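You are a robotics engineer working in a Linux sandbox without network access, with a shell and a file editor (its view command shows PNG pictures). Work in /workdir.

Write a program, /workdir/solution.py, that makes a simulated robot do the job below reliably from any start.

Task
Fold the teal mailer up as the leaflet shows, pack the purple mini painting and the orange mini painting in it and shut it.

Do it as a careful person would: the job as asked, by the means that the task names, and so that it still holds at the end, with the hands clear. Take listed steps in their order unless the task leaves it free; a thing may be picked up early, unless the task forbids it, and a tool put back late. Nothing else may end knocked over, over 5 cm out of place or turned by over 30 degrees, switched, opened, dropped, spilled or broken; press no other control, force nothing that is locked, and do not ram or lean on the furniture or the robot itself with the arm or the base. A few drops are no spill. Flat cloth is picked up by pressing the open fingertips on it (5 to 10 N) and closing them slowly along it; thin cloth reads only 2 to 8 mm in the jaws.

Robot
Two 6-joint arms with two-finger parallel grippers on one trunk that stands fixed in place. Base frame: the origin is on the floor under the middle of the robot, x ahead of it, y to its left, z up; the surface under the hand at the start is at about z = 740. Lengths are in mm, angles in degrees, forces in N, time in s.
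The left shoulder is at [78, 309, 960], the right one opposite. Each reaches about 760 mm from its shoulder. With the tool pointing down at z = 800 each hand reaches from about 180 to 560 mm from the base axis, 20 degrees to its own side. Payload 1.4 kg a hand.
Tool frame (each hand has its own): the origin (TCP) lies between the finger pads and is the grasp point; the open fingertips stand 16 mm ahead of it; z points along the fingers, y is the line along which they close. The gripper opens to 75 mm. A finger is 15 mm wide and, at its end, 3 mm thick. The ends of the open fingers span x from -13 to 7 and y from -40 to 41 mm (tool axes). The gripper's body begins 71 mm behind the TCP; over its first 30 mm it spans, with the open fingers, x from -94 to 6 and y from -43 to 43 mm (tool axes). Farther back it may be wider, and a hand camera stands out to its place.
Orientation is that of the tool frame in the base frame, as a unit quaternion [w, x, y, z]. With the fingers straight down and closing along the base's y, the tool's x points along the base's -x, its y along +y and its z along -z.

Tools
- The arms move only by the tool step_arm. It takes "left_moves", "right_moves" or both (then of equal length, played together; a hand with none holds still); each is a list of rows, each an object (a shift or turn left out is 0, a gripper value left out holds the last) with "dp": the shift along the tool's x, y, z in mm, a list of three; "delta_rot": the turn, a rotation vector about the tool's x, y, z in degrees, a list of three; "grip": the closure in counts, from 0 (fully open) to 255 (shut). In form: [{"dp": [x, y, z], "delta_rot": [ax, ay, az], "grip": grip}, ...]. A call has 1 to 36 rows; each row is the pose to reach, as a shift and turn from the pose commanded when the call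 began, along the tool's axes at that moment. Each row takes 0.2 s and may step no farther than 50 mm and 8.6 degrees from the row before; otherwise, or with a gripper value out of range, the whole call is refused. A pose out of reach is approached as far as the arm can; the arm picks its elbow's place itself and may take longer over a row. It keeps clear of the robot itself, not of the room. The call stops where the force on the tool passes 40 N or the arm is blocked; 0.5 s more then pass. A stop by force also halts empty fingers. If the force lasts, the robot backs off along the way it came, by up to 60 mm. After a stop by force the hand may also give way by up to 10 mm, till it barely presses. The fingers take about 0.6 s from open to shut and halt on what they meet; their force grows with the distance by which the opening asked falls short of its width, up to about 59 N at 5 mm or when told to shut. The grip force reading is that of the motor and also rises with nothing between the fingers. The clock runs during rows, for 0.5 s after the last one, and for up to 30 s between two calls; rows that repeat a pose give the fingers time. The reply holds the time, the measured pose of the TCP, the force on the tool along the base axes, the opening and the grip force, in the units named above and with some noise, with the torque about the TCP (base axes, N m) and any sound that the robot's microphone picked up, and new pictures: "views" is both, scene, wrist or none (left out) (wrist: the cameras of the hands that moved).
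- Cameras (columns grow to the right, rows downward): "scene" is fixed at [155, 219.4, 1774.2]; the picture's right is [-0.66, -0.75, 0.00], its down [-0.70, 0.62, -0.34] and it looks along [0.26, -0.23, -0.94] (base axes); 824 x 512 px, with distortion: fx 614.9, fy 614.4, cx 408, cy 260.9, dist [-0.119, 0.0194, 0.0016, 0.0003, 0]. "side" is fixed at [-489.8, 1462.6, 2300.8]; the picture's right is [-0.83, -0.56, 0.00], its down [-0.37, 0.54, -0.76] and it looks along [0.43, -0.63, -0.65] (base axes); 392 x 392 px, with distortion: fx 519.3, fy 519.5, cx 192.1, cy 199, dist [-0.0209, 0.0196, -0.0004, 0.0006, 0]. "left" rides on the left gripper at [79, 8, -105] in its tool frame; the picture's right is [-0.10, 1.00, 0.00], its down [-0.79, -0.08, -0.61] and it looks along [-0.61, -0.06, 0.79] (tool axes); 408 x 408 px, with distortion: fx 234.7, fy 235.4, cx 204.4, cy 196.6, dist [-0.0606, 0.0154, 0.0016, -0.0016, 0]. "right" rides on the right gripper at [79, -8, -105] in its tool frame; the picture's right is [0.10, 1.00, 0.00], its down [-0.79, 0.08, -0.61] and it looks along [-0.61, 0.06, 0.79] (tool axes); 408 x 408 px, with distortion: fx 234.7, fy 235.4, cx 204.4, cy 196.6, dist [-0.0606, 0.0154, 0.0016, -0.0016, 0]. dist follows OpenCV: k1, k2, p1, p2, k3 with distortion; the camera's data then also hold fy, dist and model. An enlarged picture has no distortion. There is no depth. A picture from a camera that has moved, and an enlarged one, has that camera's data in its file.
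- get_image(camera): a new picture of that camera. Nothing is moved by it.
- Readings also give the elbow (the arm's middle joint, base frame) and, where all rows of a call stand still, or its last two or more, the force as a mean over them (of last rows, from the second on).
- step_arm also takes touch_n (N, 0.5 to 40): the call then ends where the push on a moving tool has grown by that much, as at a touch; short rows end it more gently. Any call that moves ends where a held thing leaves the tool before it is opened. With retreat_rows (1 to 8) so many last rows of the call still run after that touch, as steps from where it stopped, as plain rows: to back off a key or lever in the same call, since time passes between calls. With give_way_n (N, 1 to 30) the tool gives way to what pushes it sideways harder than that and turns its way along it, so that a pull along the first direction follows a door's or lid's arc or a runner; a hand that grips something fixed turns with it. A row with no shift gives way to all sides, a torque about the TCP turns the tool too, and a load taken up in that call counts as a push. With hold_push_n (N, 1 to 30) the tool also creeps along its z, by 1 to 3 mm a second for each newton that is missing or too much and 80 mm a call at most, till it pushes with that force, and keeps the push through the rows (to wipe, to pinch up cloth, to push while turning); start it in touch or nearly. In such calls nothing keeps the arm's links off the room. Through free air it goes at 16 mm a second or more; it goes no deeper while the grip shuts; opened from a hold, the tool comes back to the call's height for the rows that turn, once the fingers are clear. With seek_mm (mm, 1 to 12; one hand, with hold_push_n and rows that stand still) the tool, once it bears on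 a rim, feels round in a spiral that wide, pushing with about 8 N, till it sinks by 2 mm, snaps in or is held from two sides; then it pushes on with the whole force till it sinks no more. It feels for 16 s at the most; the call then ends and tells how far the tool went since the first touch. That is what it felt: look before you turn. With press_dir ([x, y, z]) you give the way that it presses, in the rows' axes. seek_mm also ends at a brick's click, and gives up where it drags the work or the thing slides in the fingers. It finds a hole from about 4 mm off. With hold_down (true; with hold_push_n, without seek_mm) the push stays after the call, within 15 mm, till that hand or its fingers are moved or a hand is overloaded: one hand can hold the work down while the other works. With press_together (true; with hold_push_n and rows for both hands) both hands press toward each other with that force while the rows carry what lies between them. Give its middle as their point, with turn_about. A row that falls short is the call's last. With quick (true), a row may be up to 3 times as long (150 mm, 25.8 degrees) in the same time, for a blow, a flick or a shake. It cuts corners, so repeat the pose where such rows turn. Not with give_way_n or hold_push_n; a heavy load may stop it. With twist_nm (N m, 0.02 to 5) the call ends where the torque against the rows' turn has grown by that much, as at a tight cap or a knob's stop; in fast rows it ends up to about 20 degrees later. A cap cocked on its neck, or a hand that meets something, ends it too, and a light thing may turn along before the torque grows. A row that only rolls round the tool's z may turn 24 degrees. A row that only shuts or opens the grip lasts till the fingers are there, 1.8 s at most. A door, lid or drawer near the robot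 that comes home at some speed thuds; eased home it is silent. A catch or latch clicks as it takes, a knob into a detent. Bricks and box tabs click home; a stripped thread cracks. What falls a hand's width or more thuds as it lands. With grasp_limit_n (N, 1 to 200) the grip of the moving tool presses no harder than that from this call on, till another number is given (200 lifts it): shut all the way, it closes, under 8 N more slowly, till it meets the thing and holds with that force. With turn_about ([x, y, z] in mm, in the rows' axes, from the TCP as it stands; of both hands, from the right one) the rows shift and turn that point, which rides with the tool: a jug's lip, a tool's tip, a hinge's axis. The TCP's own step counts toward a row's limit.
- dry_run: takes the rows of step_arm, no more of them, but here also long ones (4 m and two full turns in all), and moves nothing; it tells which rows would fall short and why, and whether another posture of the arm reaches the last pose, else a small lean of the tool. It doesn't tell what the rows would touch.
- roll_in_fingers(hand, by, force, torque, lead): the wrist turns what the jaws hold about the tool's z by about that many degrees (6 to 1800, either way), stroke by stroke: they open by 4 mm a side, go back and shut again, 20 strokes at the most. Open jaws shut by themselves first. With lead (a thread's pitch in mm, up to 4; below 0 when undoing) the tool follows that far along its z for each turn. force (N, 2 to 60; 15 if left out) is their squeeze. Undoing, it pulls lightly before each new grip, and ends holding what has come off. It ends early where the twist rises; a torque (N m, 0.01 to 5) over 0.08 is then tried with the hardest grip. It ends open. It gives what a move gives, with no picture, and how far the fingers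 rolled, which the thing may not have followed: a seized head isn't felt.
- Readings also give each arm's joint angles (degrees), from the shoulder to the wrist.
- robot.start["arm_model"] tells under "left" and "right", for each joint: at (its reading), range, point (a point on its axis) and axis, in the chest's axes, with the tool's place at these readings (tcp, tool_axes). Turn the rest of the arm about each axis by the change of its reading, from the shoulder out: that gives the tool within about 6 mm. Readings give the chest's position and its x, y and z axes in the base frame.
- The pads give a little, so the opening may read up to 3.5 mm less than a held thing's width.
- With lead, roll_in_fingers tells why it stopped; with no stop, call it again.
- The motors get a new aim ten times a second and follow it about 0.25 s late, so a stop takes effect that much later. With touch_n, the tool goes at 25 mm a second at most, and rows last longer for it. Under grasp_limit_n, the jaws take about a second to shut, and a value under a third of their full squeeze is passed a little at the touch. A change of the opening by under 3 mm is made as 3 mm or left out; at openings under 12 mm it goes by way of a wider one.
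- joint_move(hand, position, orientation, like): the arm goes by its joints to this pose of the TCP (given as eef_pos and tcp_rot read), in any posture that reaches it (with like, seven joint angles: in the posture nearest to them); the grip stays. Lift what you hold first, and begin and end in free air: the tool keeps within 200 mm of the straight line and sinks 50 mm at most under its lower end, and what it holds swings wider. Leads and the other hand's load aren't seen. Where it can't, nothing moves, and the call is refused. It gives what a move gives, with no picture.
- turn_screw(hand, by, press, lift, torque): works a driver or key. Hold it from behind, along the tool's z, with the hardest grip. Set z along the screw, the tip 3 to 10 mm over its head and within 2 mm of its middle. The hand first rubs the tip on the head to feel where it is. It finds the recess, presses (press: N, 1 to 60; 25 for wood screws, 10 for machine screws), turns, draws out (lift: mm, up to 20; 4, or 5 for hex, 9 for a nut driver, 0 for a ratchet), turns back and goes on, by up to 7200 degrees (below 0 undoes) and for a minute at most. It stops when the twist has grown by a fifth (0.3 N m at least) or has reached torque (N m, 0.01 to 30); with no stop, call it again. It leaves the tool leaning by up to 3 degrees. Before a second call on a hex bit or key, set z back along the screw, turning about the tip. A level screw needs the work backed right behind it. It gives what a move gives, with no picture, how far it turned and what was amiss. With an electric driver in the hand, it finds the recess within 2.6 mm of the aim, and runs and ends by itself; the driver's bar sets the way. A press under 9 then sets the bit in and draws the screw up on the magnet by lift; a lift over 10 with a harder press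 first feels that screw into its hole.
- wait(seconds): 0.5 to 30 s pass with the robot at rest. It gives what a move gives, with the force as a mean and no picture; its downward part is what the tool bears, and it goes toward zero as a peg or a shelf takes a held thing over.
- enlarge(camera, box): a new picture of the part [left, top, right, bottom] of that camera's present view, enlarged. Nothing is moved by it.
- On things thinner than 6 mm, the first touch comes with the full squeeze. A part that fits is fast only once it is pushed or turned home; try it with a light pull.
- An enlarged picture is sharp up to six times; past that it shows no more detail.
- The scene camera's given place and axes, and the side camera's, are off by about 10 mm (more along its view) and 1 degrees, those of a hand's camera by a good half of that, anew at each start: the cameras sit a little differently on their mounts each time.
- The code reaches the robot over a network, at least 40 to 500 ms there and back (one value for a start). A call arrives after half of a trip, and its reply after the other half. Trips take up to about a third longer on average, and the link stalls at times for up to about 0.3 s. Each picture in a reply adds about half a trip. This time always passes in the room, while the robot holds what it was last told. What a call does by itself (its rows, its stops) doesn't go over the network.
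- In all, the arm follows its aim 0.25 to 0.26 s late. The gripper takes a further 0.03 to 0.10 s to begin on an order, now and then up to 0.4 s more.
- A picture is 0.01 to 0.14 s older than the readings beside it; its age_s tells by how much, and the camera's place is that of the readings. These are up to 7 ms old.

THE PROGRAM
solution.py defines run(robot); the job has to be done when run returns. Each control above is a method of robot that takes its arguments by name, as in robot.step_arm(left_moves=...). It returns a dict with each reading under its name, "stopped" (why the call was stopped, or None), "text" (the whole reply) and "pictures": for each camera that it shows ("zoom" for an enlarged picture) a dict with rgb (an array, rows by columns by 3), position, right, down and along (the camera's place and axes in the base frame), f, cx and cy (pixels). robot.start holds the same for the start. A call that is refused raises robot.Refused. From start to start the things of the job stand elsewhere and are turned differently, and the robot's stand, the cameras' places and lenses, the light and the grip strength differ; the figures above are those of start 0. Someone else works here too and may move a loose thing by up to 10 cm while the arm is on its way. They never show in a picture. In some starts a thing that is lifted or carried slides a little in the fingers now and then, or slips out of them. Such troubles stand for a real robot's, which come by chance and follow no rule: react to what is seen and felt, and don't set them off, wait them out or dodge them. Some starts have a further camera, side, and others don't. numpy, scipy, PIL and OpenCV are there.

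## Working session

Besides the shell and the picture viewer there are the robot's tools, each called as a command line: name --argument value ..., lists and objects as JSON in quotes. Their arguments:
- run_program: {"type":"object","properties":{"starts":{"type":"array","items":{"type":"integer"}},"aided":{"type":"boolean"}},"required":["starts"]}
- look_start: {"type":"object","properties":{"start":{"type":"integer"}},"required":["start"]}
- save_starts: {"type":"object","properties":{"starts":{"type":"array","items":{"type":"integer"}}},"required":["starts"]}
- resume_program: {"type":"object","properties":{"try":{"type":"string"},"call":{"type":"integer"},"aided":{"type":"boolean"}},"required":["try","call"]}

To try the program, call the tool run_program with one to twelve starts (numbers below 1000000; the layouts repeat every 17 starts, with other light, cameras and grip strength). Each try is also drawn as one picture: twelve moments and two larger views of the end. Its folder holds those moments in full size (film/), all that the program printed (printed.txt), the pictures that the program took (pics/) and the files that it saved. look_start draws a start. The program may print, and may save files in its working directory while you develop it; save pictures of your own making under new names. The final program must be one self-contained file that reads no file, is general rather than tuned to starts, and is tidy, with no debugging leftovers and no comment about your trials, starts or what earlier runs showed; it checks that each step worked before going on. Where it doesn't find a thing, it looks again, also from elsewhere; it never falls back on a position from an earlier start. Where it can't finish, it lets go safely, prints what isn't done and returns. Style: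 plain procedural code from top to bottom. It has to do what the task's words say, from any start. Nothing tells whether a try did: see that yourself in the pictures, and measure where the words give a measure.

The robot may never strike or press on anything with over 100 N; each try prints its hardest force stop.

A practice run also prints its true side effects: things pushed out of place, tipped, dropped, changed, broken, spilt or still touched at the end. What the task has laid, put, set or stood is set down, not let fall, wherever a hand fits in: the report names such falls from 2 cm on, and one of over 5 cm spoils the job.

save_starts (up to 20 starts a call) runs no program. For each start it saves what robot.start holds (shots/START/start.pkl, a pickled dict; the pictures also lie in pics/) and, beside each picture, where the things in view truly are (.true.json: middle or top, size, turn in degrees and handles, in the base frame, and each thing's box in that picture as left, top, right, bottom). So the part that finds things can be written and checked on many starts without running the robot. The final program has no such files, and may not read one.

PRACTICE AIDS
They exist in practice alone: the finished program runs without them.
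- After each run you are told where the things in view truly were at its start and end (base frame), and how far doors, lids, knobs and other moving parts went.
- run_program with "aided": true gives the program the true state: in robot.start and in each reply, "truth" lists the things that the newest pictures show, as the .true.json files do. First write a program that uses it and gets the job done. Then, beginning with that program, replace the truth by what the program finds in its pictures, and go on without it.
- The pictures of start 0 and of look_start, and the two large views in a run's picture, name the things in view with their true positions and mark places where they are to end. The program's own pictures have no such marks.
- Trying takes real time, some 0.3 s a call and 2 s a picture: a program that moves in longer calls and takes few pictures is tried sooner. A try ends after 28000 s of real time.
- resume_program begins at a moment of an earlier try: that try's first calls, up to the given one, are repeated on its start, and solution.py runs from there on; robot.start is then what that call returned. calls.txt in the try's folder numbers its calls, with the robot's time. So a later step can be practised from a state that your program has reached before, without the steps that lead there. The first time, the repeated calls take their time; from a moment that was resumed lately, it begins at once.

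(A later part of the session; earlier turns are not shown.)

```bash
cd /workdir/dev; cat src/10_head.py src/20_arm.py src/30_model.py
```

```text
"""Fold the teal mailer, pack the two mini paintings and shut it.

Lengths are in mm, angles in degrees, forces in N. The mailer's frame has its
origin on the table under the middle of the base panel, X to the right wall,
Y to the lid and Z up.
"""
import cv2
import numpy as np
from scipy.optimize import least_squares
from scipy.spatial.transform import Rotation

S = {}  # what is known about the arms and the things, filled in by run()
SIDE = {"left": 1, "right": -1}
OTHER = {"left": "right", "right": "left"}
TABLE = 740.0


class Trouble(Exception):
    """A step could not be done or did not have its effect."""


# ---------------------------------------------------------------- geometry

def vec(*values):
    return np.array(values, float)


UP = vec(0, 0, 1)


def unit(v):
    return np.asarray(v, float) / np.linalg.norm(v)


def sin(degrees):
    return np.sin(np.radians(degrees))


def cos(degrees):
    return np.cos(np.radians(degrees))


def wrap(degrees):
    return (degrees + 180) % 360 - 180


def rot(vector):
    """Rotation matrix of a rotation vector in degrees."""
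    return cv2.Rodrigues(np.radians(np.asarray(vector, float)))[0]


def rotvec(matrix):
    return np.degrees(Rotation.from_matrix(matrix).as_rotvec())


def tool_axes(z, y):
    """Orientation with the fingers along z that closes as nearly along y as it can."""
    z = unit(z)
    y = unit(y - z * (z @ y))
    return np.column_stack([np.cross(y, z), y, z])


def leaning(toward, degrees):
    """Direction of the fingers when the wrist leans that far toward a level direction."""
    return -UP * cos(degrees) - unit(toward) * sin(degrees)


DOWN = tool_axes(-UP, vec(0, 1, 0))

# ---------------------------------------------------------------- the arms

WRIST_TO_TCP = vec(44.05, 0, 166.25)
FLANGE = vec([0, 0, 1], [0, 1, 0], [-1, 0, 0])
TIP = vec(2, 0, 16)  # end of the shut fingers, in the tool frame
STIFFNESS = np.radians([80, 80, 80, 10, 10, 10])  # N m for each degree of lag
FRICTION = vec(.25, .85, .58, .52, .57, .38)  # lag at which a joint starts to move
FLEX = vec(.04, .04, .04, .4, .4, .4)  # degrees for each N m, unseen by the motors
PLAY = vec(.19, .05, .04, .07, .06, .06)
SHUT, OPEN = 0.0, 75.0
GRIP = 20


def arm_pose(hand, q):
    """TCP, orientation, and the joints' axes and places for six joint angles."""
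    swing = rot([0, 0, q[0]])
    base = vec(60, 300 * SIDE[hand], 960)
    upper, fore, link = (swing @ rot([0, a, 0]) for a in np.cumsum(q[1:4]))
    shoulder = base + swing @ vec(20, 0, 0)
    elbow = shoulder + upper @ vec(0, 0, 264)
    pitch = elbow + fore @ vec(245, 0, 60)
    wrist = pitch + link @ vec(74.05, 0, 0)
    yawed = link @ rot([0, 0, q[4]])
    axes = yawed @ rot([q[5], 0, 0]) @ FLANGE
    joints = vec(UP, swing[:, 1], swing[:, 1], swing[:, 1], link[:, 2], yawed[:, 0])
    return wrist + axes @ WRIST_TO_TCP, axes, joints, vec(base, shoulder, elbow, pitch, wrist, wrist)


def arm_joints(hand, tcp, axes):
    """Joint angles for a pose, and how many degrees they stay within their ranges."""
    wrist = tcp - axes @ WRIST_TO_TCP - vec(60, 300 * SIDE[hand], 960)
    swing = np.arctan2(wrist[1], wrist[0])
    m = rot([0, 0, -np.degrees(swing)]) @ axes @ FLANGE.T
    pitch = np.arctan2(-m[2, 0], m[0, 0])
    r = np.hypot(*wrist[:2]) - 20 - 74.05 * np.cos(pitch)
    z = wrist[2] + 74.05 * np.sin(pitch)
    upper, fore = 264.0, np.hypot(245, 60)
    spare = upper + fore - np.hypot(r, z)
    d = min(np.hypot(r, z), upper + fore - .01)
    shoulder = np.arctan2(r, z) - np.arccos((upper ** 2 + d * d - fore ** 2) / (2 * upper * d))
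    elbow = np.pi - np.arccos((upper ** 2 + fore ** 2 - d * d) / (2 * upper * fore)) - np.arctan2(245, 60)
    q = np.degrees([swing, shoulder, elbow, pitch - shoulder - elbow,
                    np.arcsin(np.clip(m[1, 0], -1, 1)), np.arctan2(-m[1, 2], m[1, 1])])
    return q, min(88 - abs(q[3]), 88 - abs(q[4]), 118 - abs(q[5]), 85 - q[2], q[2] + 70, spare - 2)


def weight_torque(hand, q):
    _, axes, joints, at = arm_pose(hand, q)
    masses = [(1.4, (at[1] + at[2]) / 2, 2), (1.0, (at[2] + at[3]) / 2, 3), (.45, (at[3] + at[4]) / 2, 4),
              (.4, at[4] + axes @ vec(0, 0, 25), 5), (.7, at[4] + axes @ vec(2, 0, 85), 6)]
    torque = np.zeros(6)
    for kg, centre, carried_by in masses:
        lever = (centre - at[:carried_by]) / 1000
        torque[:carried_by] += (joints[:carried_by] * np.cross(lever, -9.81 * kg * UP)).sum(1)
    return torque


def lever_arms(hand, q, tip):
    """Joint torques (rows) for unit forces (columns) at a point of the tool."""
    tcp, axes, joints, at = arm_pose(hand, q)
    return np.cross(joints, tcp + axes @ tip - at) / 1000


def give(hand, q, lead, load):
    """How far the links stand from the motors' readings, apart from the zero offsets."""
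    return FLEX * (weight_torque(hand, q) - load) - PLAY * lead / FRICTION


def read_pose(hand):
    reply = S["reply"]
    w, x, y, z = reply[hand + "_tcp_rot"]
    return vec(*reply[hand + "_eef_pos"]), Rotation.from_quat([x, y, z, w]).as_matrix()


def read_joints(hand):
    """The links' angles as well as they are known, without the zero offsets."""
    arm = S[hand]
    q = arm_joints(hand, *read_pose(hand))[0]
    return q + give(hand, q, arm["lead"], lever_arms(hand, q, arm["tip"]) @ arm["push"])


def true_pose(hand):
    return arm_pose(hand, read_joints(hand) + S[hand]["zero"])[:2]


def true_tip(hand):
    tcp, axes = true_pose(hand)
    return tcp + axes @ S[hand]["tip"]


def opening(hand):
    return S["reply"][hand + "_opening"]


def take_over(hand):
    """Start planning afresh from where the arm stands."""
    arm = S[hand]
    arm.update(command=read_pose(hand), lead=np.zeros(6), trim=np.zeros(6), push=np.zeros(3))
    arm["pose"] = true_pose(hand)


def way(point, axes, width=None, push=(0, 0, 0), tip=TIP):
    """A waypoint: where a point of the tool is to be, and the force that it is to exert."""
    return dict(point=vec(*point), axes=axes, width=width, push=vec(*push), tip=tip)


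def raised(waypoint, height):
    """The waypoint higher up, without its push."""
    return dict(waypoint, point=waypoint["point"] + height * UP, push=np.zeros(3))


def beam_gap(hand, q, width):
    """How far the hand and its wrist stay from the beam that carries the arms."""
    tcp, axes, _, joints = arm_pose(hand, q)
    jaw = 22 + width / 2
    parts = vec((85, 0, -118), (-44, 0, -100), (-80, -30, -70), (-80, 30, -70), (0, jaw, -50), (0, -jaw, -50))
    beyond = np.vstack([joints[3:5], tcp + parts @ axes.T])[:, ::2] - (159, 852)
    distance = np.linalg.norm(np.maximum(beyond, 0), axis=1) + np.minimum(beyond.max(1), 0)
    return (distance - (49, 38, 22, 37, 16, 16, 20, 20)).min()


def margin(hand, waypoint):
    """About how many degrees the command for a waypoint stays within what the arm may do."""
    q, spare = arm_joints(hand, waypoint["point"] - waypoint["axes"] @ waypoint["tip"], waypoint["axes"])
    if spare < 0:
        return spare
    q = q - S[hand]["zero"] + lever_arms(hand, q, waypoint["tip"]) @ waypoint["push"] * (1 / STIFFNESS + FLEX)
    width = OPEN if waypoint["width"] is None else waypoint["width"]
    return min(arm_joints(hand, *arm_pose(hand, q)[:2])[1], beam_gap(hand, q, width) / 3)


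def motor_aim(hand, tcp, axes, push, tip):
    """Joint command that gets the tool to a true pose against friction, flex and a load."""
    arm = S[hand]
    q = arm_joints(hand, tcp, axes)[0]
    arm["lead"] = np.clip(arm["lead"] + 6 * (q - arm_joints(hand, *arm["pose"])[0]), -FRICTION, FRICTION)
    arm.update(pose=(tcp, axes), push=push, tip=tip)
    load = lever_arms(hand, q, tip) @ push
    return q - arm["zero"] - give(hand, q, arm["lead"], load) + arm["lead"] + arm["trim"] + load / STIFFNESS


def send(rows, **options):
    """Play lists of (joint command, opening), one for each hand that moves."""
    for first in range(0, len(next(iter(rows.values()))), 36):
        moves = {}
        for hand, own in rows.items():
            start, start_axes = S[hand]["command"]
            moves[hand + "_moves"] = []
            for q, width in own[first:first + 36]:
                tcp, axes = S[hand]["command"] = arm_pose(hand, q)[:2]
                row = dict(dp=(start_axes.T @ (tcp - start)).tolist(), delta_rot=rotvec(start_axes.T @ axes).tolist())
                if width is not None:
                    row["grip"] = int(np.clip(round(255 * (1 - width / OPEN)), 0, 255))
                moves[hand + "_moves"].append(row)
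        reply = S["reply"] = S["robot"].step_arm(**moves, **options)
        if "click" in reply["text"]:
            S["clicks"] += 1
        if reply["stopped"] or "out of reach" in reply["text"]:
            raise Trouble("a move was cut short: %s" % (reply["stopped"] or "out of reach"))


def move(paths, step=22, turn=5, dwell=0, **options):
    """Take each hand in paths along straight lines through its waypoints, all in step."""
    for hand, path in paths.items():
        if min(arm_joints(hand, w["point"] - w["axes"] @ w["tip"], w["axes"])[1] for w in path) < 0:
            raise Trouble("the %s arm can't reach a waypoint" % hand)
    rows = {hand: [] for hand in paths}
    for index in range(max(map(len, paths.values()))):
        legs, count = {}, 1
        for hand, path in paths.items():
            goal = path[min(index, len(path) - 1)]
            tcp, axes = S[hand]["pose"]
            point, push = tcp + axes @ goal["tip"], S[hand]["push"]
            shift, twist, more = goal["point"] - point, rotvec(axes.T @ goal["axes"]), goal["push"] - push
            legs[hand] = point, axes, push, shift, twist, more, goal
            count = max(count, np.linalg.norm(shift) / step, np.linalg.norm(twist) / turn, np.linalg.norm(more) / 1.5)
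        for part in np.linspace(0, 1, int(np.ceil(count)) + 1)[1:]:
            for hand, (point, axes, push, shift, twist, more, goal) in legs.items():
                now = axes @ rot(twist * part)
                q = motor_aim(hand, point + shift * part - now @ goal["tip"], now, push + more * part, goal["tip"])
                rows[hand].append((q, goal["width"]))
    send({hand: own + own[-1:] * dwell for hand, own in rows.items()}, **options)


def settle(*hands):
    """Nudge free hands the rest of the way that joint friction kept them from."""
    for _ in range(3):
        rows = {}
        for hand in hands:
            arm = S[hand]
            tcp, axes = arm["pose"]
            if np.linalg.norm(true_tip(hand) - tcp - axes @ arm["tip"]) < .9:
                continue
            error = arm_joints(hand, tcp, axes)[0] - read_joints(hand) - arm["zero"]
            lag = error + arm["lead"] + arm["trim"]
            sign = np.sign(error)
            lead = np.where(abs(error) > .07, sign * np.maximum(sign * lag, .75 * FRICTION), lag - error)
            arm["lead"] = np.clip(lead, -FRICTION, FRICTION)
            arm["trim"] = np.clip(lead - arm["lead"], -FRICTION, FRICTION)
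            rows[hand] = [(motor_aim(hand, tcp, axes, arm["push"], arm["tip"]), None)]
        if not rows:
            return
        send(rows)


def here(hand, shift=(0, 0, 0), width=None, push=(0, 0, 0)):
    """The hand's present waypoint, shifted."""
    tcp, axes = S[hand]["pose"]
    tip = S[hand]["tip"]
    return way(tcp + axes @ tip + shift, axes, width, push, tip)


def swing_path(hand, goal, floor):
    """Waypoints to goal by way of the joints, so that no joint passes its end, kept above floor."""
    start = arm_joints(hand, *S[hand]["pose"])[0]
    end = arm_joints(hand, goal["point"] - goal["axes"] @ goal["tip"], goal["axes"])[0]
    first = S[hand]["pose"][0] + S[hand]["pose"][1] @ goal["tip"]
    path = []
    for part in np.linspace(0, 1, 2 + int(np.abs(end - start).max() / 12))[1:]:
        tcp, axes = arm_pose(hand, start + (end - start) * part)[:2]
        point = tcp + axes @ goal["tip"]
        point[2] = max(point[2], min(floor, first[2] + (goal["point"][2] - first[2]) * part))
        path.append(dict(goal, point=point, axes=axes))
    return path


def travel(goals):
    """Swing hands through free air to their goals."""
    paths = {hand: swing_path(hand, goal, TABLE + 200) for hand, goal in goals.items()}
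    move(paths, step=36, turn=6.5, grasp_limit_n=200)


def park(*hands):
    travel({hand: way((290, 260 * SIDE[hand], 960), rot(-25 * SIDE[hand] * UP) @ rot([0, -5, 0]) @ DOWN, OPEN) for hand in hands})


# ---------------------------------------------------------------- the mailer's shape

def mirrored(half):
    """Outline from its right half."""
    return half + [(-x, y) for x, y in half[::-1] if x]


def make_panels():
    """For each panel: its parent, a point of its crease, the way it extends, and its flat outline."""
    panels = {
        "base": (None, (0, 0), (0, 0), mirrored([(88.2, -56.5), (88.2, 56.5)])),
        "front": ("base", (0, -56.5), (0, -1), mirrored(
            [(0, -108.5), (5.5, -109.9), (9.5, -113.9), (10.9, -119.3), (85.8, -119.3), (85.8, -56.5)])),
        "back": ("base", (0, 56.5), (0, 1), mirrored([(85.8, 56.5), (85.8, 119.4)])),
        "lid": ("back", (0, 119.4), (0, 1), mirrored([(77.8, 119.4), (77.8, 228.6)])),
        "flap": ("lid", (0, 228.6), (0, 1), mirrored(
            [(72.5, 228.6), (72.5, 262), (70.8, 270.6), (66, 278), (58.9, 282.7), (50.2, 284.3)])),
    }
    ear = [(85, 59.8), (133.6, 59.8), (137.6, 63.8), (137.6, 101.4), (112.3, 115.4), (85, 117.2)]
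    for hand in SIDE:
        s = -SIDE[hand]
        sided = {
            "front ear": ("front", 85, [(x, -y) for x, y in ear]),
            "back ear": ("back", 85, ear),
            "outer": ("base", 88.2, [(88.2, -57.9), (151.7, -57.9), (151.7, 57.9), (88.2, 57.9)]),
            "top": (hand + " outer", 151.2, [(151.7, -53.7), (158, -53.7), (158, 53.7), (151.7, 53.7)]),
            "inner": (hand + " top", 158, [(158, -53.7), (219.4, -50.8), (219.4, -40), (222.5, -38.3), (222.5, -20.3),
                                           (219.4, -18.5), (219.4, 18.5), (222.5, 20.3), (222.5, 38.3), (219.4, 40),
                                           (219.4, 50.8), (158, 53.7)]),
            "wing": ("lid", 77.3, [(77.8, 122.1), (85.9, 123.3), (95, 126.9), (104.1, 133.5), (113, 142.1),
                                   (122, 153.7), (130.9, 167.4), (130.9, 202.5), (77.8, 221.2)]),
        }
        for name, (parent, crease, outline) in sided.items():
            panels[hand + " " + name] = (parent, (s * crease, 0), (s, 0), [(s * x, y) for x, y in outline])
    return panels


PANELS = make_panels()
HALF = 1.5  # half the card's thickness


def edge_samples(outline):
    """Points along an outline in the card's middle plane, and their outward normals."""
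    corners = vec(*outline)
    following = np.roll(corners, -1, 0)
    sense = np.sign((corners[:, 0] * following[:, 1] - corners[:, 1] * following[:, 0]).sum())
    points, normals = [], []
    for a, b in zip(corners, following):
        length = np.linalg.norm(b - a)
        for along in np.linspace(2, length - 2, int(length / 4)) if length > 6 else []:
            points.append([*(a + (b - a) * along / length), HALF])
            normals.append(sense * vec(b[1] - a[1], a[0] - b[0], 0) / length)
    return vec(*points), vec(*normals)


EDGES = {name: edge_samples(panel[3]) for name, panel in PANELS.items()}


def panel_frames(place, folds):
    """Rotation and shift that take each panel from the flat blank to where it stands."""
    frames = {}
    for name, (parent, crease, outward, _) in PANELS.items():
        if parent is None:
            frames[name] = rot([0, 0, place[2]]), vec(place[0], place[1], TABLE)
            continue
        turn = rot(np.cross(vec(*outward, 0), UP) * folds.get(name, 0))
        pivot = vec(*crease, HALF)
        axes, shift = frames[parent]
        frames[name] = axes @ turn, shift + axes @ (pivot - turn @ pivot)
    return frames


def at(x, y, z):
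    """A point of the mailer's frame in the base frame."""
    return vec(S["place"][0], S["place"][1], TABLE) + along(x, y, z)


def along(x, y, z):
    """A direction of the mailer's frame in the base frame."""
    return rot([0, 0, S["place"][2]]) @ vec(x, y, z)
```

```bash
cd /workdir/dev; cat src/60_fold.py src/90_main.py
```

```text
# ---------------------------------------------------------------- folding
#
# Every move below is written for the right hand on the mailer's right side;
# for the left hand it is mirrored.

def sided(hand, x, y, z):
    """A direction of the mailer's frame, mirrored for the left hand."""
    return along(-SIDE[hand] * x, y, z)


def pose(hand, point, bearing, lean, roll, width=SHUT, push=(0, 0, 0), tip=TIP):
    """A waypoint whose wrist leans toward a bearing (0 is outward, 90 toward the lid).

    At roll 0 the hand's camera is on the upper side, at -90 on the side of lesser bearings.
    """
    toward = sided(hand, cos(bearing), sin(bearing), 0)
    axes = tool_axes(leaning(toward, lean), np.cross(UP, toward)) @ rot(-SIDE[hand] * roll * UP)
    return way(at(0, 0, 0) + sided(hand, *point), axes, width, sided(hand, *push), tip)


def wait(seconds):
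    S["reply"] = S["robot"].wait(seconds=seconds)


def backed(waypoint, distance):
    """The waypoint drawn back along the fingers, without its push."""
    return dict(waypoint, point=waypoint["point"] - distance * waypoint["axes"][:, 2], push=np.zeros(3))


def go_home(hand):
    """Rise, and swing to where the hand's camera sees the whole mailer from the side."""
    move({hand: [here(hand, max(0, TABLE + 110 - here(hand)["point"][2]) * UP)]}, step=30)
    travel({hand: pose(hand, (175, -45 - max(0, S["place"][0] - 340), 165), -15, 15, 155)})


def pinch_up(hand, crease, edge, outward, angle, sense, tilt, hold=5):
    """Start a fold on a flat panel; returns about the angle at which it is left standing.

    One fingertip presses on the crease while the other closes on the panel's edge;
    the hand then rolls about the crease. sense is 1 if the tool's y is to point outward.
    """
    width = np.linalg.norm(vec(*edge) - vec(*crease))
    line = unit(sided(hand, *(vec(*edge) - vec(*crease)), 0))
    hinge = np.cross(sided(hand, *outward, 0), UP)
    sense *= -SIDE[hand]

    def grip(turn, jaws, press, share=0.0, height=0.0):
        """The outer fingertip bears a share of the press."""
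        axes = rot(hinge * turn) @ tool_axes(-UP, sense * line) @ rot([0, -tilt, 0])
        inner = vec(2 + np.clip(tilt / 4, -4, 4), -sense * max(jaws, width) / 2, 16)
        offset = vec(0, sense * share * width, 0)
        point = at(0, 0, 3 + height) + sided(hand, *crease, 0) - 1.5 * line + axes @ offset
        return way(point, axes, jaws, -press * UP, inner + offset)

    travel({hand: grip(-4, width + 6, 0, .35, 55)})
    locate(hand)
    move({hand: [grip(-4, width + 6, 0, .35, 8)]})
    settle(hand)
    move({hand: [grip(-4, width + 6, 0, .35), grip(-4, width + 6, 14, .35)]}, step=3)
    move({hand: [grip(-4, width - 2, 14, .35), grip(-3, width - 2, 14, .2), grip(-1, width - 9, 14, .1)]}, turn=.5, grasp_limit_n=9)
    ZOOM(hand)
    turns = [turn for turn in range(0, angle + 1, 2) if margin(hand, grip(turn, width, 14)) > 1]
    move({hand: [grip(turn, width - 9, 14) for turn in turns]}, turn=2)
    wait(hold)
    DBG('pinch', hand)
    caught = opening(hand) > width - 7.5
    move({hand: [grip(.45 * turns[-1], width - 9, 14)]}, turn=3)
    move({hand: [grip(.45 * turns[-1], width + 6, 8), grip(.45 * turns[-1], width + 6, 0, height=3)]}, grasp_limit_n=200)
    move({hand: [backed(here(hand), 45)]}, step=10)
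    return .4 * turns[-1] if caught else 0


def first_fit(hand, options):
    """The first waypoint that the arm reaches with ease, else the one that it reaches best."""
    def ease(waypoint):
        return min(margin(hand, waypoint), margin(hand, raised(waypoint, 30)), 5)

    return max(options, key=ease)


def hold_down(hand, waypoint):
    """Pin the card to the table with the shut fingers."""
    travel({hand: raised(waypoint, 45)})
    move({hand: [raised(waypoint, 8)]})
    settle(hand)
    move({hand: [raised(waypoint, 0), waypoint]}, step=3)


def let_up(hand):
    move({hand: [here(hand, push=-UP), here(hand, 8 * UP)]}, step=4)
    move({hand: [here(hand, 37 * UP)]})


def behind(crease, outward, angle, radius, slide, force):
    """Point behind a panel that stands at an angle about a level crease, and a push on the panel there."""
    outward = vec(*outward, 0)
    up_panel = outward * cos(angle) + UP * sin(angle)
    normal = outward * sin(angle) - UP * cos(angle)
    point = vec(*crease, HALF) + radius * up_panel + 5 * normal + slide * abs(np.cross(outward, UP))
    return point, -force * normal


def hold_side(hand, y=0):
    """Pin a side wall that still lies flat."""
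    hold_down(hand, pose(hand, (146, y, 3), 0, 30, -90, push=(0, 0, -15)))


def spatula(hand, point, bearing, lean, roll, push=(0, 0, 0), width=OPEN):
    """A waypoint for the tip of the lower finger of an open hand."""
    waypoint = pose(hand, point, bearing, lean, roll, width, push)
    return dict(waypoint, tip=vec(2, -np.sign(waypoint["axes"][2, 1]) * (width / 2 + 1.5), 16))


def back_lifter(angle, force=0.0, x=73):
    point, push = behind((0, 56.5), (0, 1), angle, np.interp(angle, (20, 60), (42, 48)), x, force)
    point[2] = max(point[2], 5)
    bearing, lean, roll = (np.interp(angle, (25, 50, 98), values) for values in ((-10, -10, 0), (66, 72, 72), (-90, -105, -145)))
    return spatula("right", point, bearing, lean, roll, push - (.15 * force, 0, 0))


def lift_back_ear():
    S["folds"]["right back ear"] = pinch_up("right", (85, 82), (137.6, 82), (1, 0), 34, -1, 20, hold=3)
    go_home("right")
    locate("right", ["right back ear"])
    DBG('ear')


def softness(hand, direction):
    """How many mm the tool's tip gives way for each N along a direction."""
    arm = S[hand]
    torques = lever_arms(hand, arm_joints(hand, *arm["pose"])[0], arm["tip"]) @ direction
    return 1000 * np.radians(torques ** 2 @ (1 / STIFFNESS + FLEX))


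def sweep(hand, pusher, angles, force, most=9):
    """Push a panel round its crease, as hard as it takes for the fingertip to keep to its arc."""
    for angle in angles:
        for _ in range(3):
            waypoint = pusher(angle, force)
            move({hand: [waypoint]}, step=6)
            direction = unit(pusher(angle, 1)["push"])
            lag = (waypoint["point"] - true_tip(hand)) @ direction
            force = np.clip(force + .8 * lag / softness(hand, direction), 0, most)
            DBG2(angle, force, hand)
            if lag < 5 or force == most:
                break
    return force


def on_panel(name, folds, x, y, slant, width, push=(0, 0, 0), hand="right"):
    """A waypoint that has a panel between the jaws at a point of the flat blank, the wrist toward a bearing."""
    axes, shift = panel_frames(S["place"], folds)[name]
    back = axes @ vec(-SIDE[hand] * cos(slant), sin(slant), 0)
    return way(axes @ vec(-SIDE[hand] * x, y, HALF) + shift, tool_axes(-back, -SIDE[hand] * axes[:, 2]), width, push)


def start_back_wall():
    """Take the back wall by its ear and bend it off the table."""
    def grip(angle, width, x=100, ear=32, down=0):
        return on_panel("right back ear", {"back": angle, "right back ear": ear}, x, 92, 10, width, -down * UP)

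    entry = spatula("right", (150, 90, 5), 5, 60, -90, width=40)
    travel({"right": raised(entry, 70)})
    move({"right": [entry]})
    settle("right")
    move({"right": [spatula("right", (103, 91, 6), 10, 60, -90, width=40)]}, step=6)
    move({"right": [grip(0, width) for width in (30, 20, 10, 3)]}, step=3)
    move({"right": [grip(0, SHUT)]}, dwell=3, grasp_limit_n=GRIP)
    DBG('grip', 'right')
    move({"right": [grip(angle, SHUT, down=min(3, angle / 8)) for angle in range(5, 56, 5)]}, turn=3)
    wait(6)
    DBG('held', 'right')
    move({"right": [grip(angle, SHUT, down=(angle - 25) / 10) for angle in range(50, 24, -5)]})
    move({"right": [grip(25, 24)]}, dwell=2, grasp_limit_n=200)
    move({"right": [grip(25, 24, x=170)]})
    S["folds"].update({"back": 24, "right back ear": 14})
    DBG('rest')


def stand_back_wall():
    """Lift the back wall by a finger slid under it."""
    go_home("right")
    locate("right", ["back", "right back ear"])
    hold_down("left", pose("left", (22, -10, 3), -35, 20, 150, push=(0, 0, -19)))
    first = max(5, S["folds"]["back"] - 12)
    travel({"right": raised(back_lifter(first, x=160), 70)})
    move({"right": [back_lifter(first, x=160)]})
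    settle("right")
    move({"right": [back_lifter(first)]}, step=6)
    DBG('in', 'right')
    sweep("right", back_lifter, np.linspace(first + 14, 100, 10), 1)
    wait(6)
    DBG('held', 'right', 'left')
    move({"right": [back_lifter(angle) for angle in range(90, 44, -5)]}, step=8)
    move({"right": [here("right", along(90, 0, 10))]})
    let_up("left")
    S["folds"]["back"] = 55
    DBG('rest')


def back_pusher(angle, force=0.0, x=74):
    point, push = behind((0, 56.5), (0, 1), angle, 52, x, force)
    bearing, lean = (np.interp(angle, (55, 80, 100, 140), values) for values in ((0, 18, 20, 20), (72, 66, 60, 45)))
    return pose("right", point, bearing, lean, -90, push=push)


def crease_back_wall():
    """Bend the back wall far over, so that it springs back to upright."""
    hold_side("left", 40)
    go_home("right")
    locate("right", ["back", "right back ear"])
    first = max(40, int(S["folds"]["back"]) - 10)
    travel({"right": raised(back_pusher(first, x=170), 60)})
    move({"right": [back_pusher(first, x=170), back_pusher(first, x=100), back_pusher(first + 5)]}, step=10)
    DBG('in', 'right')
    sweep("right", back_pusher, np.linspace(first + 15, 141, 10), 1)
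    wait(8)
    DBG('held', 'right', 'left')
    move({"right": [back_pusher(angle) for angle in range(135, 69, -5)]}, step=8)
    move({"right": [here("right", along(100, 0, 20))]})
    let_up("left")
    S["folds"]["back"] = 84
    DBG('rest')


# ---------------------------------------------------------------- the job

def begin(robot):
    S.update({"robot": robot, "reply": robot.start, "clicks": 0, "folds": {}, "scene error": np.zeros(6)})
    for hand in SIDE:
        S[hand] = dict(zero=np.zeros(6), mount=np.zeros(6), tip=TIP)
        take_over(hand)


def survey():
    """Find the blank, calibrate the arms and cameras on it, and measure the table."""
    for _ in range(3):
        find_blank()
        cameras = calibrate()
        if cameras:
            break
    else:
        raise Trouble("the arms could not be calibrated")
    left, right, scene = overviews()
    fitted, _, agree, _ = fit_camera(scene, S["place"])
    if agree > 60:
        S["scene error"] = np.r_[rotvec(scene["axes"].T @ fitted["axes"]), (fitted["position"] - scene["position"]) @ scene["axes"]]
    measure_table(cameras + [left, right, shifted(scene, S["scene error"])])


def work_place():
    """Where the blank is folded: front wall to the robot, all of it on the table and clear of the far things."""
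    table = S["table"]
    x = max(min(350, table["far"] - 295), table["near"] + 132)
    return vec(x, max(-335, table["right"] + 80) + 355, -90)
```

```bash
cd /workdir/dev; cat src/40_vision.py src/50_handle.py; cat mk.py
```

```text
# ---------------------------------------------------------------- seeing

def camera_of(picture):
    u, _, v = np.linalg.svd(np.column_stack([picture["right"], picture["down"], picture["along"]]))
    return dict(position=vec(*picture["position"]), axes=u @ v, rgb=picture["rgb"].astype(np.float32),
                focal=vec(picture["f"], picture.get("fy", picture["f"])), centre=vec(picture["cx"], picture["cy"]),
                dist=picture.get("dist", [0] * 5))


def shifted(camera, change):
    """The camera turned about and shifted along its own axes."""
    return dict(camera, axes=camera["axes"] @ rot(change[:3]), position=camera["position"] + camera["axes"] @ change[3:])


def mounted(camera, hand, zero, mount):
    """A hand's camera where it truly is, given the joints' zero offsets and the mount's error."""
    tcp, axes = arm_pose(hand, camera["joints"] + zero)[:2]
    position, turn = camera["in_tool"]
    return shifted(dict(camera, position=tcp + axes @ position, axes=axes @ turn), mount)


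def photo(name):
    """A new picture with the best known place of its camera."""
    camera = camera_of(S["robot"].get_image(camera=name)["pictures"][name])
    if name == "scene":
        return shifted(camera, S["scene error"])
    tcp, axes = read_pose(name)
    camera.update(joints=read_joints(name), in_tool=(axes.T @ (camera["position"] - tcp), axes.T @ camera["axes"]))
    return mounted(camera, name, S[name]["zero"], S[name]["mount"])


def project(camera, points):
    """Pixels of points; those behind or far beside the camera land well outside the picture."""
    local = (points - camera["position"]) @ camera["axes"]
    depth = np.maximum(local[..., 2], 5)
    x, y = local[..., 0] / depth, local[..., 1] / depth
    k1, k2, p1, p2 = camera["dist"][:4]
    r2 = np.minimum(x * x + y * y, 2)
    scale, xy = 1 + k1 * r2 + k2 * r2 * r2, np.clip(x * y, -1, 1)
    bent = np.stack([x * scale + 2 * p1 * xy + p2 * (r2 + 2 * np.minimum(x * x, 2)),
                     y * scale + 2 * p2 * xy + p1 * (r2 + 2 * np.minimum(y * y, 2))], -1)
    return camera["centre"] + camera["focal"] * bent


def sample(image, pixels):
    pixels = pixels.astype(np.float32)
    return cv2.remap(image, pixels[..., 0], pixels[..., 1], cv2.INTER_LINEAR)


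def tealness(rgb):
    return (rgb[..., 1] - rgb[..., 0]) / (rgb[..., 1] + rgb[..., 0] + 20)


def table_grid(centre, reach, cell, height=0):
    """Points of a level plane as a picture whose rows go along x and whose columns go along y."""
    steps = np.arange(-reach, reach + 1, cell)
    x, y = np.meshgrid(centre[0] + steps, centre[1] + steps, indexing="ij")
    return np.stack([x, y, np.full(x.shape, TABLE + height)], -1)


def silhouette(camera, frames):
    mask = np.zeros(camera["rgb"].shape[:2], np.uint8)
    for name, (axes, shift) in frames.items():
        corners = vec(*PANELS[name][3])
        steps = np.linspace(corners, np.roll(corners, -1, 0), 4, endpoint=False, axis=1).reshape(-1, 2)
        for z in (0, 2 * HALF):
            pixels = project(camera, np.c_[steps, np.full(len(steps), z)] @ axes.T + shift)
            cv2.fillPoly(mask, [np.round(pixels * 8).astype(np.int32)], 255, shift=3)
    return mask


def search_mailer(camera, place, folds, reach, turns):
    """The place within reach of a guess, and among the given turns, where the mailer's shape fits best."""
    cell, size = 5, 300
    rgb = sample(camera["rgb"], project(camera, table_grid(place, size + reach, cell, 3)))
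    seen = np.where(tealness(rgb) > .12, 1, np.where(rgb[..., 0] > 80, -1, 0)).astype(np.float32)
    above = dict(camera, rgb=np.zeros((400, 400)), axes=DOWN, focal=vec(1, 1) * .5 * (camera["position"][2] - TABLE),
                 centre=vec(200, 200) + .5 * (place[:2] - camera["position"][:2]) * (1, -1), dist=[0] * 5)
    pixels = project(above, table_grid(place, size, cell, 3))
    best = -np.inf, place
    for turn in turns:
        shape = sample(silhouette(above, panel_frames(place + (0, 0, turn), folds)), pixels) / np.float32(255)
        score = cv2.matchTemplate(seen, 1.5 * shape - .5 * cv2.dilate(shape, np.ones((9, 9))), cv2.TM_CCORR)
        i, j = np.unravel_index(score.argmax(), score.shape)
        best = max(best, (score[i, j] / shape.sum(), place + (i * cell - reach, j * cell - reach, turn)),
                   key=lambda pair: pair[0])
    return best


def match_outline(camera, place, folds, reach):
    """Find the mailer's rim against its background within reach pixels of where the model has it."""
    frames = panel_frames(place, folds)
    mask = silhouette(camera, frames)
    offsets = np.arange(-reach - 6, reach + 6.1, .5)
    matches, expected = {}, 0
    for name, (axes, shift) in frames.items():
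        points, normals = EDGES[name]

        def pixels_of(flat):
            return project(camera, flat @ axes.T + shift)

        middle = pixels_of(points)
        across = (pixels_of(points + np.cross(UP, normals)) - middle)[:, ::-1] * (1, -1)
        across /= np.linalg.norm(across, axis=1)[:, None] + 1e-9
        across *= np.sign(((pixels_of(points + normals) - middle) * across).sum(1))[:, None]
        points = points + np.sign(((pixels_of(points + UP) - middle) * across).sum(1))[:, None] * HALF * UP
        pixels = pixels_of(points)
        rim = (sample(mask, (pixels + 2 * across)[None])[0] < 60) & (sample(mask, (pixels - 2 * across)[None])[0] > 200)
        if not rim.any():
            continue
        points, pixels, across = points[rim], pixels[rim], across[rim]
        rgb = sample(camera["rgb"], pixels[:, None] + across[:, None] * offsets[None, :, None])
        teal, red = tealness(rgb), rgb[..., 0]
        plausible = (np.maximum(teal[:, :-24], teal[:, 6:-18]) > .12) & (teal[:, 18:-6] < .02) & (red[:, 18:-6] > 70)
        rise = red[:, 14:-10] - red[:, 10:-14]
        peak = np.clip(np.where(plausible, rise, 0).argmax(1), 1, rise.shape[1] - 2)
        row = np.arange(len(peak))
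        before, top, after = (rise[row, peak + k] for k in (-1, 0, 1))
        found = offsets[12 + peak] + np.clip(.25 * (before - after) / np.minimum(before - 2 * top + after, -1e-3), -.3, .3)
        good = plausible[row, peak] & (top > 15)
        expected += len(points)
        if good.any():
            matches[name] = points[good], (pixels + across * found[:, None])[good], across[good]
    return matches, expected


def misfit(camera, place, folds, matches):
    """Distance in pixels of each matched rim point from the model."""
    frames = panel_frames(place, folds)
    points = np.vstack([m[0] @ frames[name][0].T + frames[name][1] for name, m in matches.items()])
    found, across = (np.vstack([m[k] for m in matches.values()]) for k in (1, 2))
    return ((project(camera, points) - found) * across).sum(1)


def fit_outline(model, values, weights, reaches=(24, 14, 8, 4, 3)):
    """Adjust values till model(values) = (camera, place, folds) fits the picture.

    Returns the values, the matches, and the number and share of rim points that agree.
    """
    prior = vec(*values)
    for reach in reaches:
        matches, expected = match_outline(*model(values), reach)
        if sum(len(m[0]) for m in matches.values()) < 15:
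            return prior, {}, 0, 0
        values = least_squares(lambda v: np.r_[misfit(*model(v), matches), (v - prior) * weights], values,
                               loss="cauchy", f_scale=reach / 5, x_scale=1.0, max_nfev=12).x
    agree = (abs(misfit(*model(values), matches)) < 1).sum()
    return values, matches, agree, agree / expected


def fit_camera(camera, place):
    """Where a camera stands, judged by the flat blank at a given place."""
    rough = search_mailer(camera, place, {}, 60, range(-12, 13, 4))[1]
    turn = rot([0, 0, place[2] - rough[2]])
    camera = dict(camera, axes=turn @ camera["axes"],
                  position=turn @ (camera["position"] - vec(*rough[:2], 0)) + vec(*place[:2], 0))
    change, matches, agree, share = fit_outline(lambda v: (shifted(camera, v), place, {}), np.zeros(6), .02)
    return shifted(camera, change), matches, agree, share


def calibration_views(hand, count):
    """Safe poses, as unlike as can be, from which the hand's camera sees the blank."""
    random = np.random.default_rng(0)
    views = []
    for _ in range(2500):
        point = vec(random.uniform(300, 480), SIDE[hand] * random.uniform(-60, 260), TABLE + random.uniform(70, 150))
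        side = random.uniform(0, 360)
        axes = rot(vec(cos(side), sin(side), 0) * random.uniform(0, 50)) @ rot(UP * random.uniform(-90, 90)) @ DOWN
        lens, sight, wrist = point + axes @ vec(77, 0, -121), axes @ vec(-.61, 0, .79), point + axes @ vec(-46, 0, -182)
        if sight[2] > -.55 or lens[2] < TABLE + 140 or min(lens[0], wrist[0] - 40) < 220 or wrist[1] < -300:
            continue
        q, spare = arm_joints(hand, point - axes @ TIP, axes)
        off = np.linalg.norm(lens + sight * (TABLE - lens[2]) / sight[2] - at(0, 40, 0))
        if spare > 12:
            views.append((off, q, way(point, axes, OPEN)))
    views = sorted(views, key=lambda view: view[0])
    views = views[:max(3 * count, sum(view[0] < 110 for view in views))]
    chosen = views[:1]
    while len(chosen) < count:
        chosen.append(max(views, key=lambda view: min(np.linalg.norm((view[1] - c[1]) * (2, 1, 1, 1, 1.5, .7)) for c in chosen)))
    return [view[2] for view in sorted(chosen, key=lambda view: view[1][5])]


def calibrate():
    """Find the joints' zero offsets and the cameras' mounts from pictures of the flat blank.

    Returns the pictures, or none if they don't agree, as when the blank was moved meanwhile.
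    """
    shots = []
    for hand in SIDE:
        for view in calibration_views(hand, 9):
            travel({hand: view})
            camera = photo(hand)
            _, matches, agree, share = fit_camera(camera, S["place"])
            if agree > 100 and share > .45:
                shots.append((hand, camera, matches))
        park(hand)
    if min(sum(shot[0] == hand for shot in shots) for hand in SIDE) < 5:
        return []

    def errors(v):
        own = {"left": v[:12], "right": v[12:24]}
        return np.concatenate([misfit(mounted(camera, hand, own[hand][:6], own[hand][6:]), S["place"] + v[24:], {}, matches)
                               for hand, camera, matches in shots])

    weights = np.r_[np.tile([10, 10, 10, 2, 2, 2, 10, 10, 10, 1, 1, 1], 2), 0, 0, 0]
    v = least_squares(lambda v: np.r_[errors(v), v * weights], np.zeros(27), loss="soft_l1", f_scale=3, max_nfev=20).x
    if np.percentile(abs(errors(v)), 90) > 1.5:
        return []
    S["left"].update(zero=v[:6], mount=v[6:12])
    S["right"].update(zero=v[12:18], mount=v[18:24])
    S["place"] = S["place"] + v[24:]
    for hand in SIDE:
        S[hand]["pose"] = true_pose(hand)
    return [mounted(camera, hand, S[hand]["zero"], S[hand]["mount"]) for hand, camera, _ in shots]


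def overviews():
    """Pictures from all three cameras, with the hands parked."""
    park("left", "right")
    return [photo(name) for name in ("left", "right", "scene")]


def find_blank():
    """Find the flat blank anywhere on the table."""
    for _ in range(3):
        found = [(*search_mailer(camera, vec(380, 100, 0), {}, 300, range(-180, 180, 6)), camera) for camera in overviews()]
        score, S["place"], _ = max(found, key=lambda entry: entry[0])
        if score > .5:
            return
        travel({hand: way((330, 160 * SIDE[hand], 960), DOWN, OPEN) for hand in SIDE})
    raise Trouble("the flat mailer was not found")


def measure_table(cameras):
    """The table's near edge, its right edge, and how far ahead it is free."""
    cell = 5
    grid = table_grid((450, -50), 600, cell)
    xs, ys = grid[:, 0, 0], grid[0, :, 1]
    blank = np.zeros(grid.shape[:2], np.uint8)
    for name, (axes, shift) in panel_frames(S["place"], {}).items():
        corners = np.pad(vec(*PANELS[name][3]), ((0, 0), (0, 1))) @ axes.T + shift
        cv2.fillPoly(blank, [np.int32((corners[:, 1::-1] - (ys[0], xs[0])) / cell)], 1)
    beside = cv2.dilate(blank, np.ones((13, 13))) > cv2.dilate(blank, np.ones((7, 7)))
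    free = blank > 0
    for camera in cameras:
        rgb = sample(camera["rgb"], project(camera, grid))
        tint = np.log((rgb[..., ::2] + 5) / (rgb[..., 1:2] + 5))
        lit = (rgb[..., 0] > 80) & (tint[..., 1] < -.1) & (tint[..., 0] > -.05)
        if (lit & beside).sum() > 50:
            free |= lit & (np.linalg.norm(tint - np.median(tint[lit & beside], 0), axis=-1) < .09)
    free = cv2.morphologyEx(free.astype(np.uint8), cv2.MORPH_CLOSE, np.ones((5, 5)))
    free = cv2.morphologyEx(free, cv2.MORPH_OPEN, np.ones((5, 5))) > 0
    middle = free[:, (ys > -130) & (ys < 190)]
    near = xs[np.argmax(middle.mean(1) > .3)]
    far = xs[np.argmax(((middle.mean(1) < .75) & (xs > 560)) | (xs > 850))]
    right = ys[np.argmax(free[(xs > near + 60) & (xs < 560)].mean(0) > .25)]
    S["table"] = dict(near=near, far=far, right=right)


def fit_mailer(camera, loose):
    """Fit the mailer's place and the loose folds to a picture; True if that explains it."""
    def model(v):
        return camera, v[:3], dict(S["folds"], **dict(zip(loose, v[3:])))

    start = np.r_[S["place"], [S["folds"].get(name, 0) for name in loose]]
    values, _, agree, share = fit_outline(model, start, np.r_[.1, .1, .2, np.full(len(loose), .05)])
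    if agree < 40 or share < .3:
        return False
    _, S["place"], S["folds"] = model(values)
    return True


def locate(hand, loose=()):
    """Bring the mailer's place up to date from a hand's camera, looking from elsewhere if need be."""
    camera = photo(hand)
    if fit_mailer(camera, loose):
        return
    last = S["place"]
    for camera in [camera, photo("scene")]:
        S["place"] = search_mailer(camera, last, S["folds"], 120, range(-40, 41, 5))[1]
        if fit_mailer(camera, loose):
            return
    S["place"] = last
    raise Trouble("the mailer was not found")


# ---------------------------------------------------------------- the paintings

PAINTING = vec(102, 51, 18)
CORNERS = vec(*[(x, y, z) for x in (-.5, .5) for y in (-.5, .5) for z in (0, 1)]) * PAINTING


def paint_mask(rgb, colour):
    red, green, blue = np.moveaxis(cv2.GaussianBlur(rgb, (0, 0), .7) + 8, -1, 0)
    if colour == "purple":
        return (blue > 1.13 * green) & (red > .98 * green) & (blue - green > 9)
    return (red > 1.36 * green) & (red > 1.7 * blue) & (red > 70)


def see_painting(camera, colour, height=0):
    """Place (x, y, turn) of a painting that lies at a height, and its misfit in mm; None if not in view."""
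    mask = paint_mask(camera["rgb"], colour).astype(np.uint8)
    grid = table_grid((400, -60), 480, 3, height + PAINTING[2] / 2)
    pixels = project(camera, grid)
    flat = cv2.morphologyEx(sample(mask, pixels), cv2.MORPH_CLOSE, np.ones((7, 7)))
    flat[grid[..., 0] < S["table"]["near"] - 60] = 0
    count, labels, stats, _ = cv2.connectedComponentsWithStats(flat)
    if count < 2 or stats[1:, 4].max() < 200:
        return None
    blob = labels == 1 + stats[1:, 4].argmax()
    (x, y), (first, second), turn = cv2.minAreaRect(grid[blob][:, :2].astype(np.float32))
    region = np.zeros_like(mask)
    cv2.fillConvexPoly(region, cv2.convexHull(np.int32(pixels[cv2.dilate(blob.astype(np.uint8), np.ones((5, 5))) > 0])), 1)
    ways = np.array([(cos(a), sin(a)) for a in range(0, 360, 10)]).T
    extent = (np.argwhere(mask & region)[:, ::-1] @ ways).max(0)
    scale = np.linalg.norm(camera["position"] - (x, y, TABLE)) / camera["focal"][0]

    def errors(v):
        corners = CORNERS @ rot([0, 0, v[2]]).T + (v[0], v[1], TABLE + height)
        return ((project(camera, corners) @ ways).max(0) - extent) * scale

    fit = least_squares(errors, [x, y, turn if first > second else turn + 90], loss="soft_l1", f_scale=1.5)
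    return fit.x, np.sqrt(np.mean(errors(fit.x) ** 2))




def find_painting(colour):
    """Look for a painting from more and more places till it is seen whole."""
    stands = [None, (340, -200, 0), (420, -120, 0), (300, -280, -20), (330, -60, 20), (440, -260, 0)]
    partly = []
    for stand in stands:
        if stand:
            travel({"right": way((*stand[:2], 930), rot(stand[2] * UP) @ rot([0, -4, 0]) @ DOWN, OPEN)})
        for name in ("right", "scene"):
            seen = see_painting(photo(name), colour)
            if seen and seen[1] < 5:
                return seen[0]
            partly += [seen] if seen else []
    if not partly:
        raise Trouble("the %s painting was not found" % colour)
    return min(partly, key=lambda seen: seen[1])[0]


def painting_grasp(place, level=False):
    """The least slanted waypoint that takes a painting across its width, or None."""
    slants = [(0, 0)] if level else sorted(((a, b) for a in range(-15, 16, 5) for b in range(-35, 36, 5)),
                                           key=lambda slant: 3 * abs(slant[0]) + abs(slant[1]))
    for slant in slants:
        options = [way((place[0], place[1], TABLE + 5), rot(UP * (place[2] + flip)) @ DOWN @ rot([*slant, 0]), 68)
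                   for flip in (0, 180)]
        best = max(options, key=lambda w: margin("right", w))
        if min(margin("right", raised(best, z)) for z in (0, 70)) > 3:
            return best
    return None


def take_painting(colour, level=False):
    """Grip a painting where it lies. Returns its place and the grasp."""
    for _ in range(4):
        place = find_painting(colour)
        grasp = painting_grasp(place, level) or painting_grasp(place)
        if grasp is None:
            raise Trouble("the %s painting is out of reach" % colour)
        travel({"right": raised(grasp, 70)})
        seen = see_painting(photo("right"), colour)
        if not seen or seen[1] > 4 or np.linalg.norm(seen[0][:2] - place[:2]) > 25:
            park("right")
            continue
        place = seen[0]
        grasp = painting_grasp(place, level) or painting_grasp(place) or grasp
        travel({"right": raised(grasp, 40)})
        move({"right": [raised(grasp, 24)]})
        settle("right")
        move({"right": [grasp]}, step=8)
        move({"right": [dict(grasp, width=SHUT)]}, dwell=4, grasp_limit_n=GRIP)
        if holds_painting():
            return place, grasp
        move({"right": [dict(grasp, width=OPEN), raised(grasp, 70)]}, grasp_limit_n=200)
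        park("right")
    raise Trouble("the %s painting could not be gripped" % colour)


def holds_painting():
    return abs(opening("right") - PAINTING[1] + 1) < 5


def set_aside(colour):
    """Lay a painting by the table's right edge, clear of the folding and where it can be gripped upright."""
    aside = max(-335, S["table"]["right"] + 80)
    for _ in range(4):
        place = find_painting(colour)
        inmost = (CORNERS @ rot([0, 0, place[2]]).T)[:, 1].max() + place[1]
        if inmost < aside + 40 and painting_grasp(place, level=True):
            S[colour] = place
            return
        other = find_painting("orange" if colour == "purple" else "purple")
        place, grasp = take_painting(colour)
        spots = [vec(x, aside) for x in range(int(max(280, S["table"]["near"] + 70)), 521, 10)]
        spot = max(spots, key=lambda s: min(np.linalg.norm(s - other[:2]), 135) - .01 * abs(s[0] - 520 * (colour == "orange")))
        goals = [dict(grasp, point=vec(*spot, TABLE + 5), axes=rot(UP * (flip - place[2])) @ grasp["axes"], width=SHUT)
                 for flip in (0, 180)]
        goal = max(goals, key=lambda w: margin("right", w))
        move({"right": [here("right", 24 * UP)]})
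        move({"right": swing_path("right", raised(goal, 24), TABLE + 200)}, step=20, turn=5)
        if holds_painting():
            move({"right": [dict(goal, push=-1.5 * UP)]}, step=6)
        move({"right": [here("right", width=70)]}, dwell=2, grasp_limit_n=200)
        move({"right": [here("right", 70 * UP)]})
        park("right")
    raise Trouble("the %s painting could not be set aside" % colour)


# ---------------------------------------------------------------- sliding the blank

# Pairs of inside corners of the blank's outline that two fingertips can steer it by.
CORNER_PAIRS = [((-97, 122), (97, 122)), ((-144, -64), (144, 64)), ((-144, 64), (144, -64)),
                ((-97, 122), (144, -64)), ((97, 122), (-144, -64))]


def on_blank(place, x, y):
    return vec(place[0], place[1], TABLE) + rot([0, 0, place[2]]) @ vec(x, y, 0)


def slide_path(start, goal, count=12):
    """Places from start to goal that keep the blank short of the table's far limit."""
    outline = np.vstack([panel[3] for panel in PANELS.values()])
    first, last = on_blank(start, 0, 55), on_blank(goal, 0, 55)
    path = []
    for part in np.linspace(0, 1, count + 1):
        turn = start[2] + wrap(goal[2] - start[2]) * part
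        x, y, _ = first + (last - first) * part - rot([0, 0, turn]) @ vec(0, 55, 0)
        farthest = x + (outline @ vec(cos(turn), -sin(turn))).max()
        path.append(vec(x - max(0, farthest - S["table"]["far"] + 10) * (0 < part < 1), y, turn))
    return path


def fingertip_track(hand, corner, path):
    """Waypoints of a shut hand that stays in a corner of the blank for as much of a path as it can."""
    best = []
    for lean in (15, 25, 35, 45):
        track = []
        for place in path:
            point = on_blank(place, *corner)
            inward = unit((vec(60, 420 * SIDE[hand], 0) - point) * (1, 1, 0))
            w = way(point, tool_axes(leaning(inward, lean), np.cross(UP, -inward)), SHUT)
            if min(margin(hand, w), margin(hand, raised(w, 40))) < 4 or point[0] < S["table"]["near"] + 12:
                break
            track.append(w)
        best = max(best, track, key=len)
    return best


def slide_blank(goal, pairs):
    """Steer the blank to a place with a fingertip of each hand in a corner of its outline."""
    for _ in range(6):
        if (abs(wrap(S["place"] - goal)) < (9, 18, 3)).all() and np.linalg.norm(S["place"][:2] - goal[:2]) < 30:
            return
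        path = slide_path(S["place"], goal)
        options = []
        for pair in pairs:
            for corners in (pair, pair[::-1]):
                tracks = {hand: fingertip_track(hand, corner, path) for hand, corner in zip(SIDE, corners)}
                apart = [(a["point"] - b["point"])[1] > 40 for a, b in zip(*tracks.values())]
                options.append(((apart + [False]).index(False), tracks))
        count, tracks = max(options, key=lambda option: option[0])
        if count < 2:
            raise Trouble("no corners of the blank can be reached")
        before = S["place"]
        travel({hand: raised(tracks[hand][0], 50) for hand in SIDE})
        locate("right")
        if np.linalg.norm(S["place"] - before) > 4:
            continue
        move({hand: [raised(tracks[hand][0], 10)] for hand in SIDE})
        settle(*SIDE)
        move({hand: [dict(tracks[hand][0], push=-3 * UP)] for hand in SIDE}, step=4)
        move({hand: [dict(b, push=-3 * UP + 1.5 * unit(b["point"] - a["point"])) for a, b in zip(track, track[1:count])]
              for hand, track in tracks.items()}, step=10)
        move({hand: [here(hand, push=-UP), here(hand, 60 * UP)] for hand in SIDE}, step=12)
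        S["place"] = path[count - 1]
        locate("right")
    raise Trouble("the blank could not be slid into place")


"""mk.py exp.py [run:checkpoint]"""
import sys,glob,pickle,os
os.chdir('/workdir/dev')
src=''.join(open(f).read() for f in sorted(glob.glob('src/*.py')))
if len(sys.argv)>1:
    res='None'
    if len(sys.argv)>2:
        n,name=sys.argv[2].split(':');d=glob.glob('/workdir/runs/%s*'%n.zfill(3))[0];c=pickle.load(open(d+'/ck.pkl','rb'))[name];res=repr(c);print('resume',os.path.basename(d),'call',c[0])
    src+='\nRESUME='+res+'\n'+open('hook.py').read().replace('WD_SECONDS',os.environ.get('WD','2400'))+open(sys.argv[1]).read()
compile(src,'solution.py','exec');open('../solution.py','w').write(src)
```

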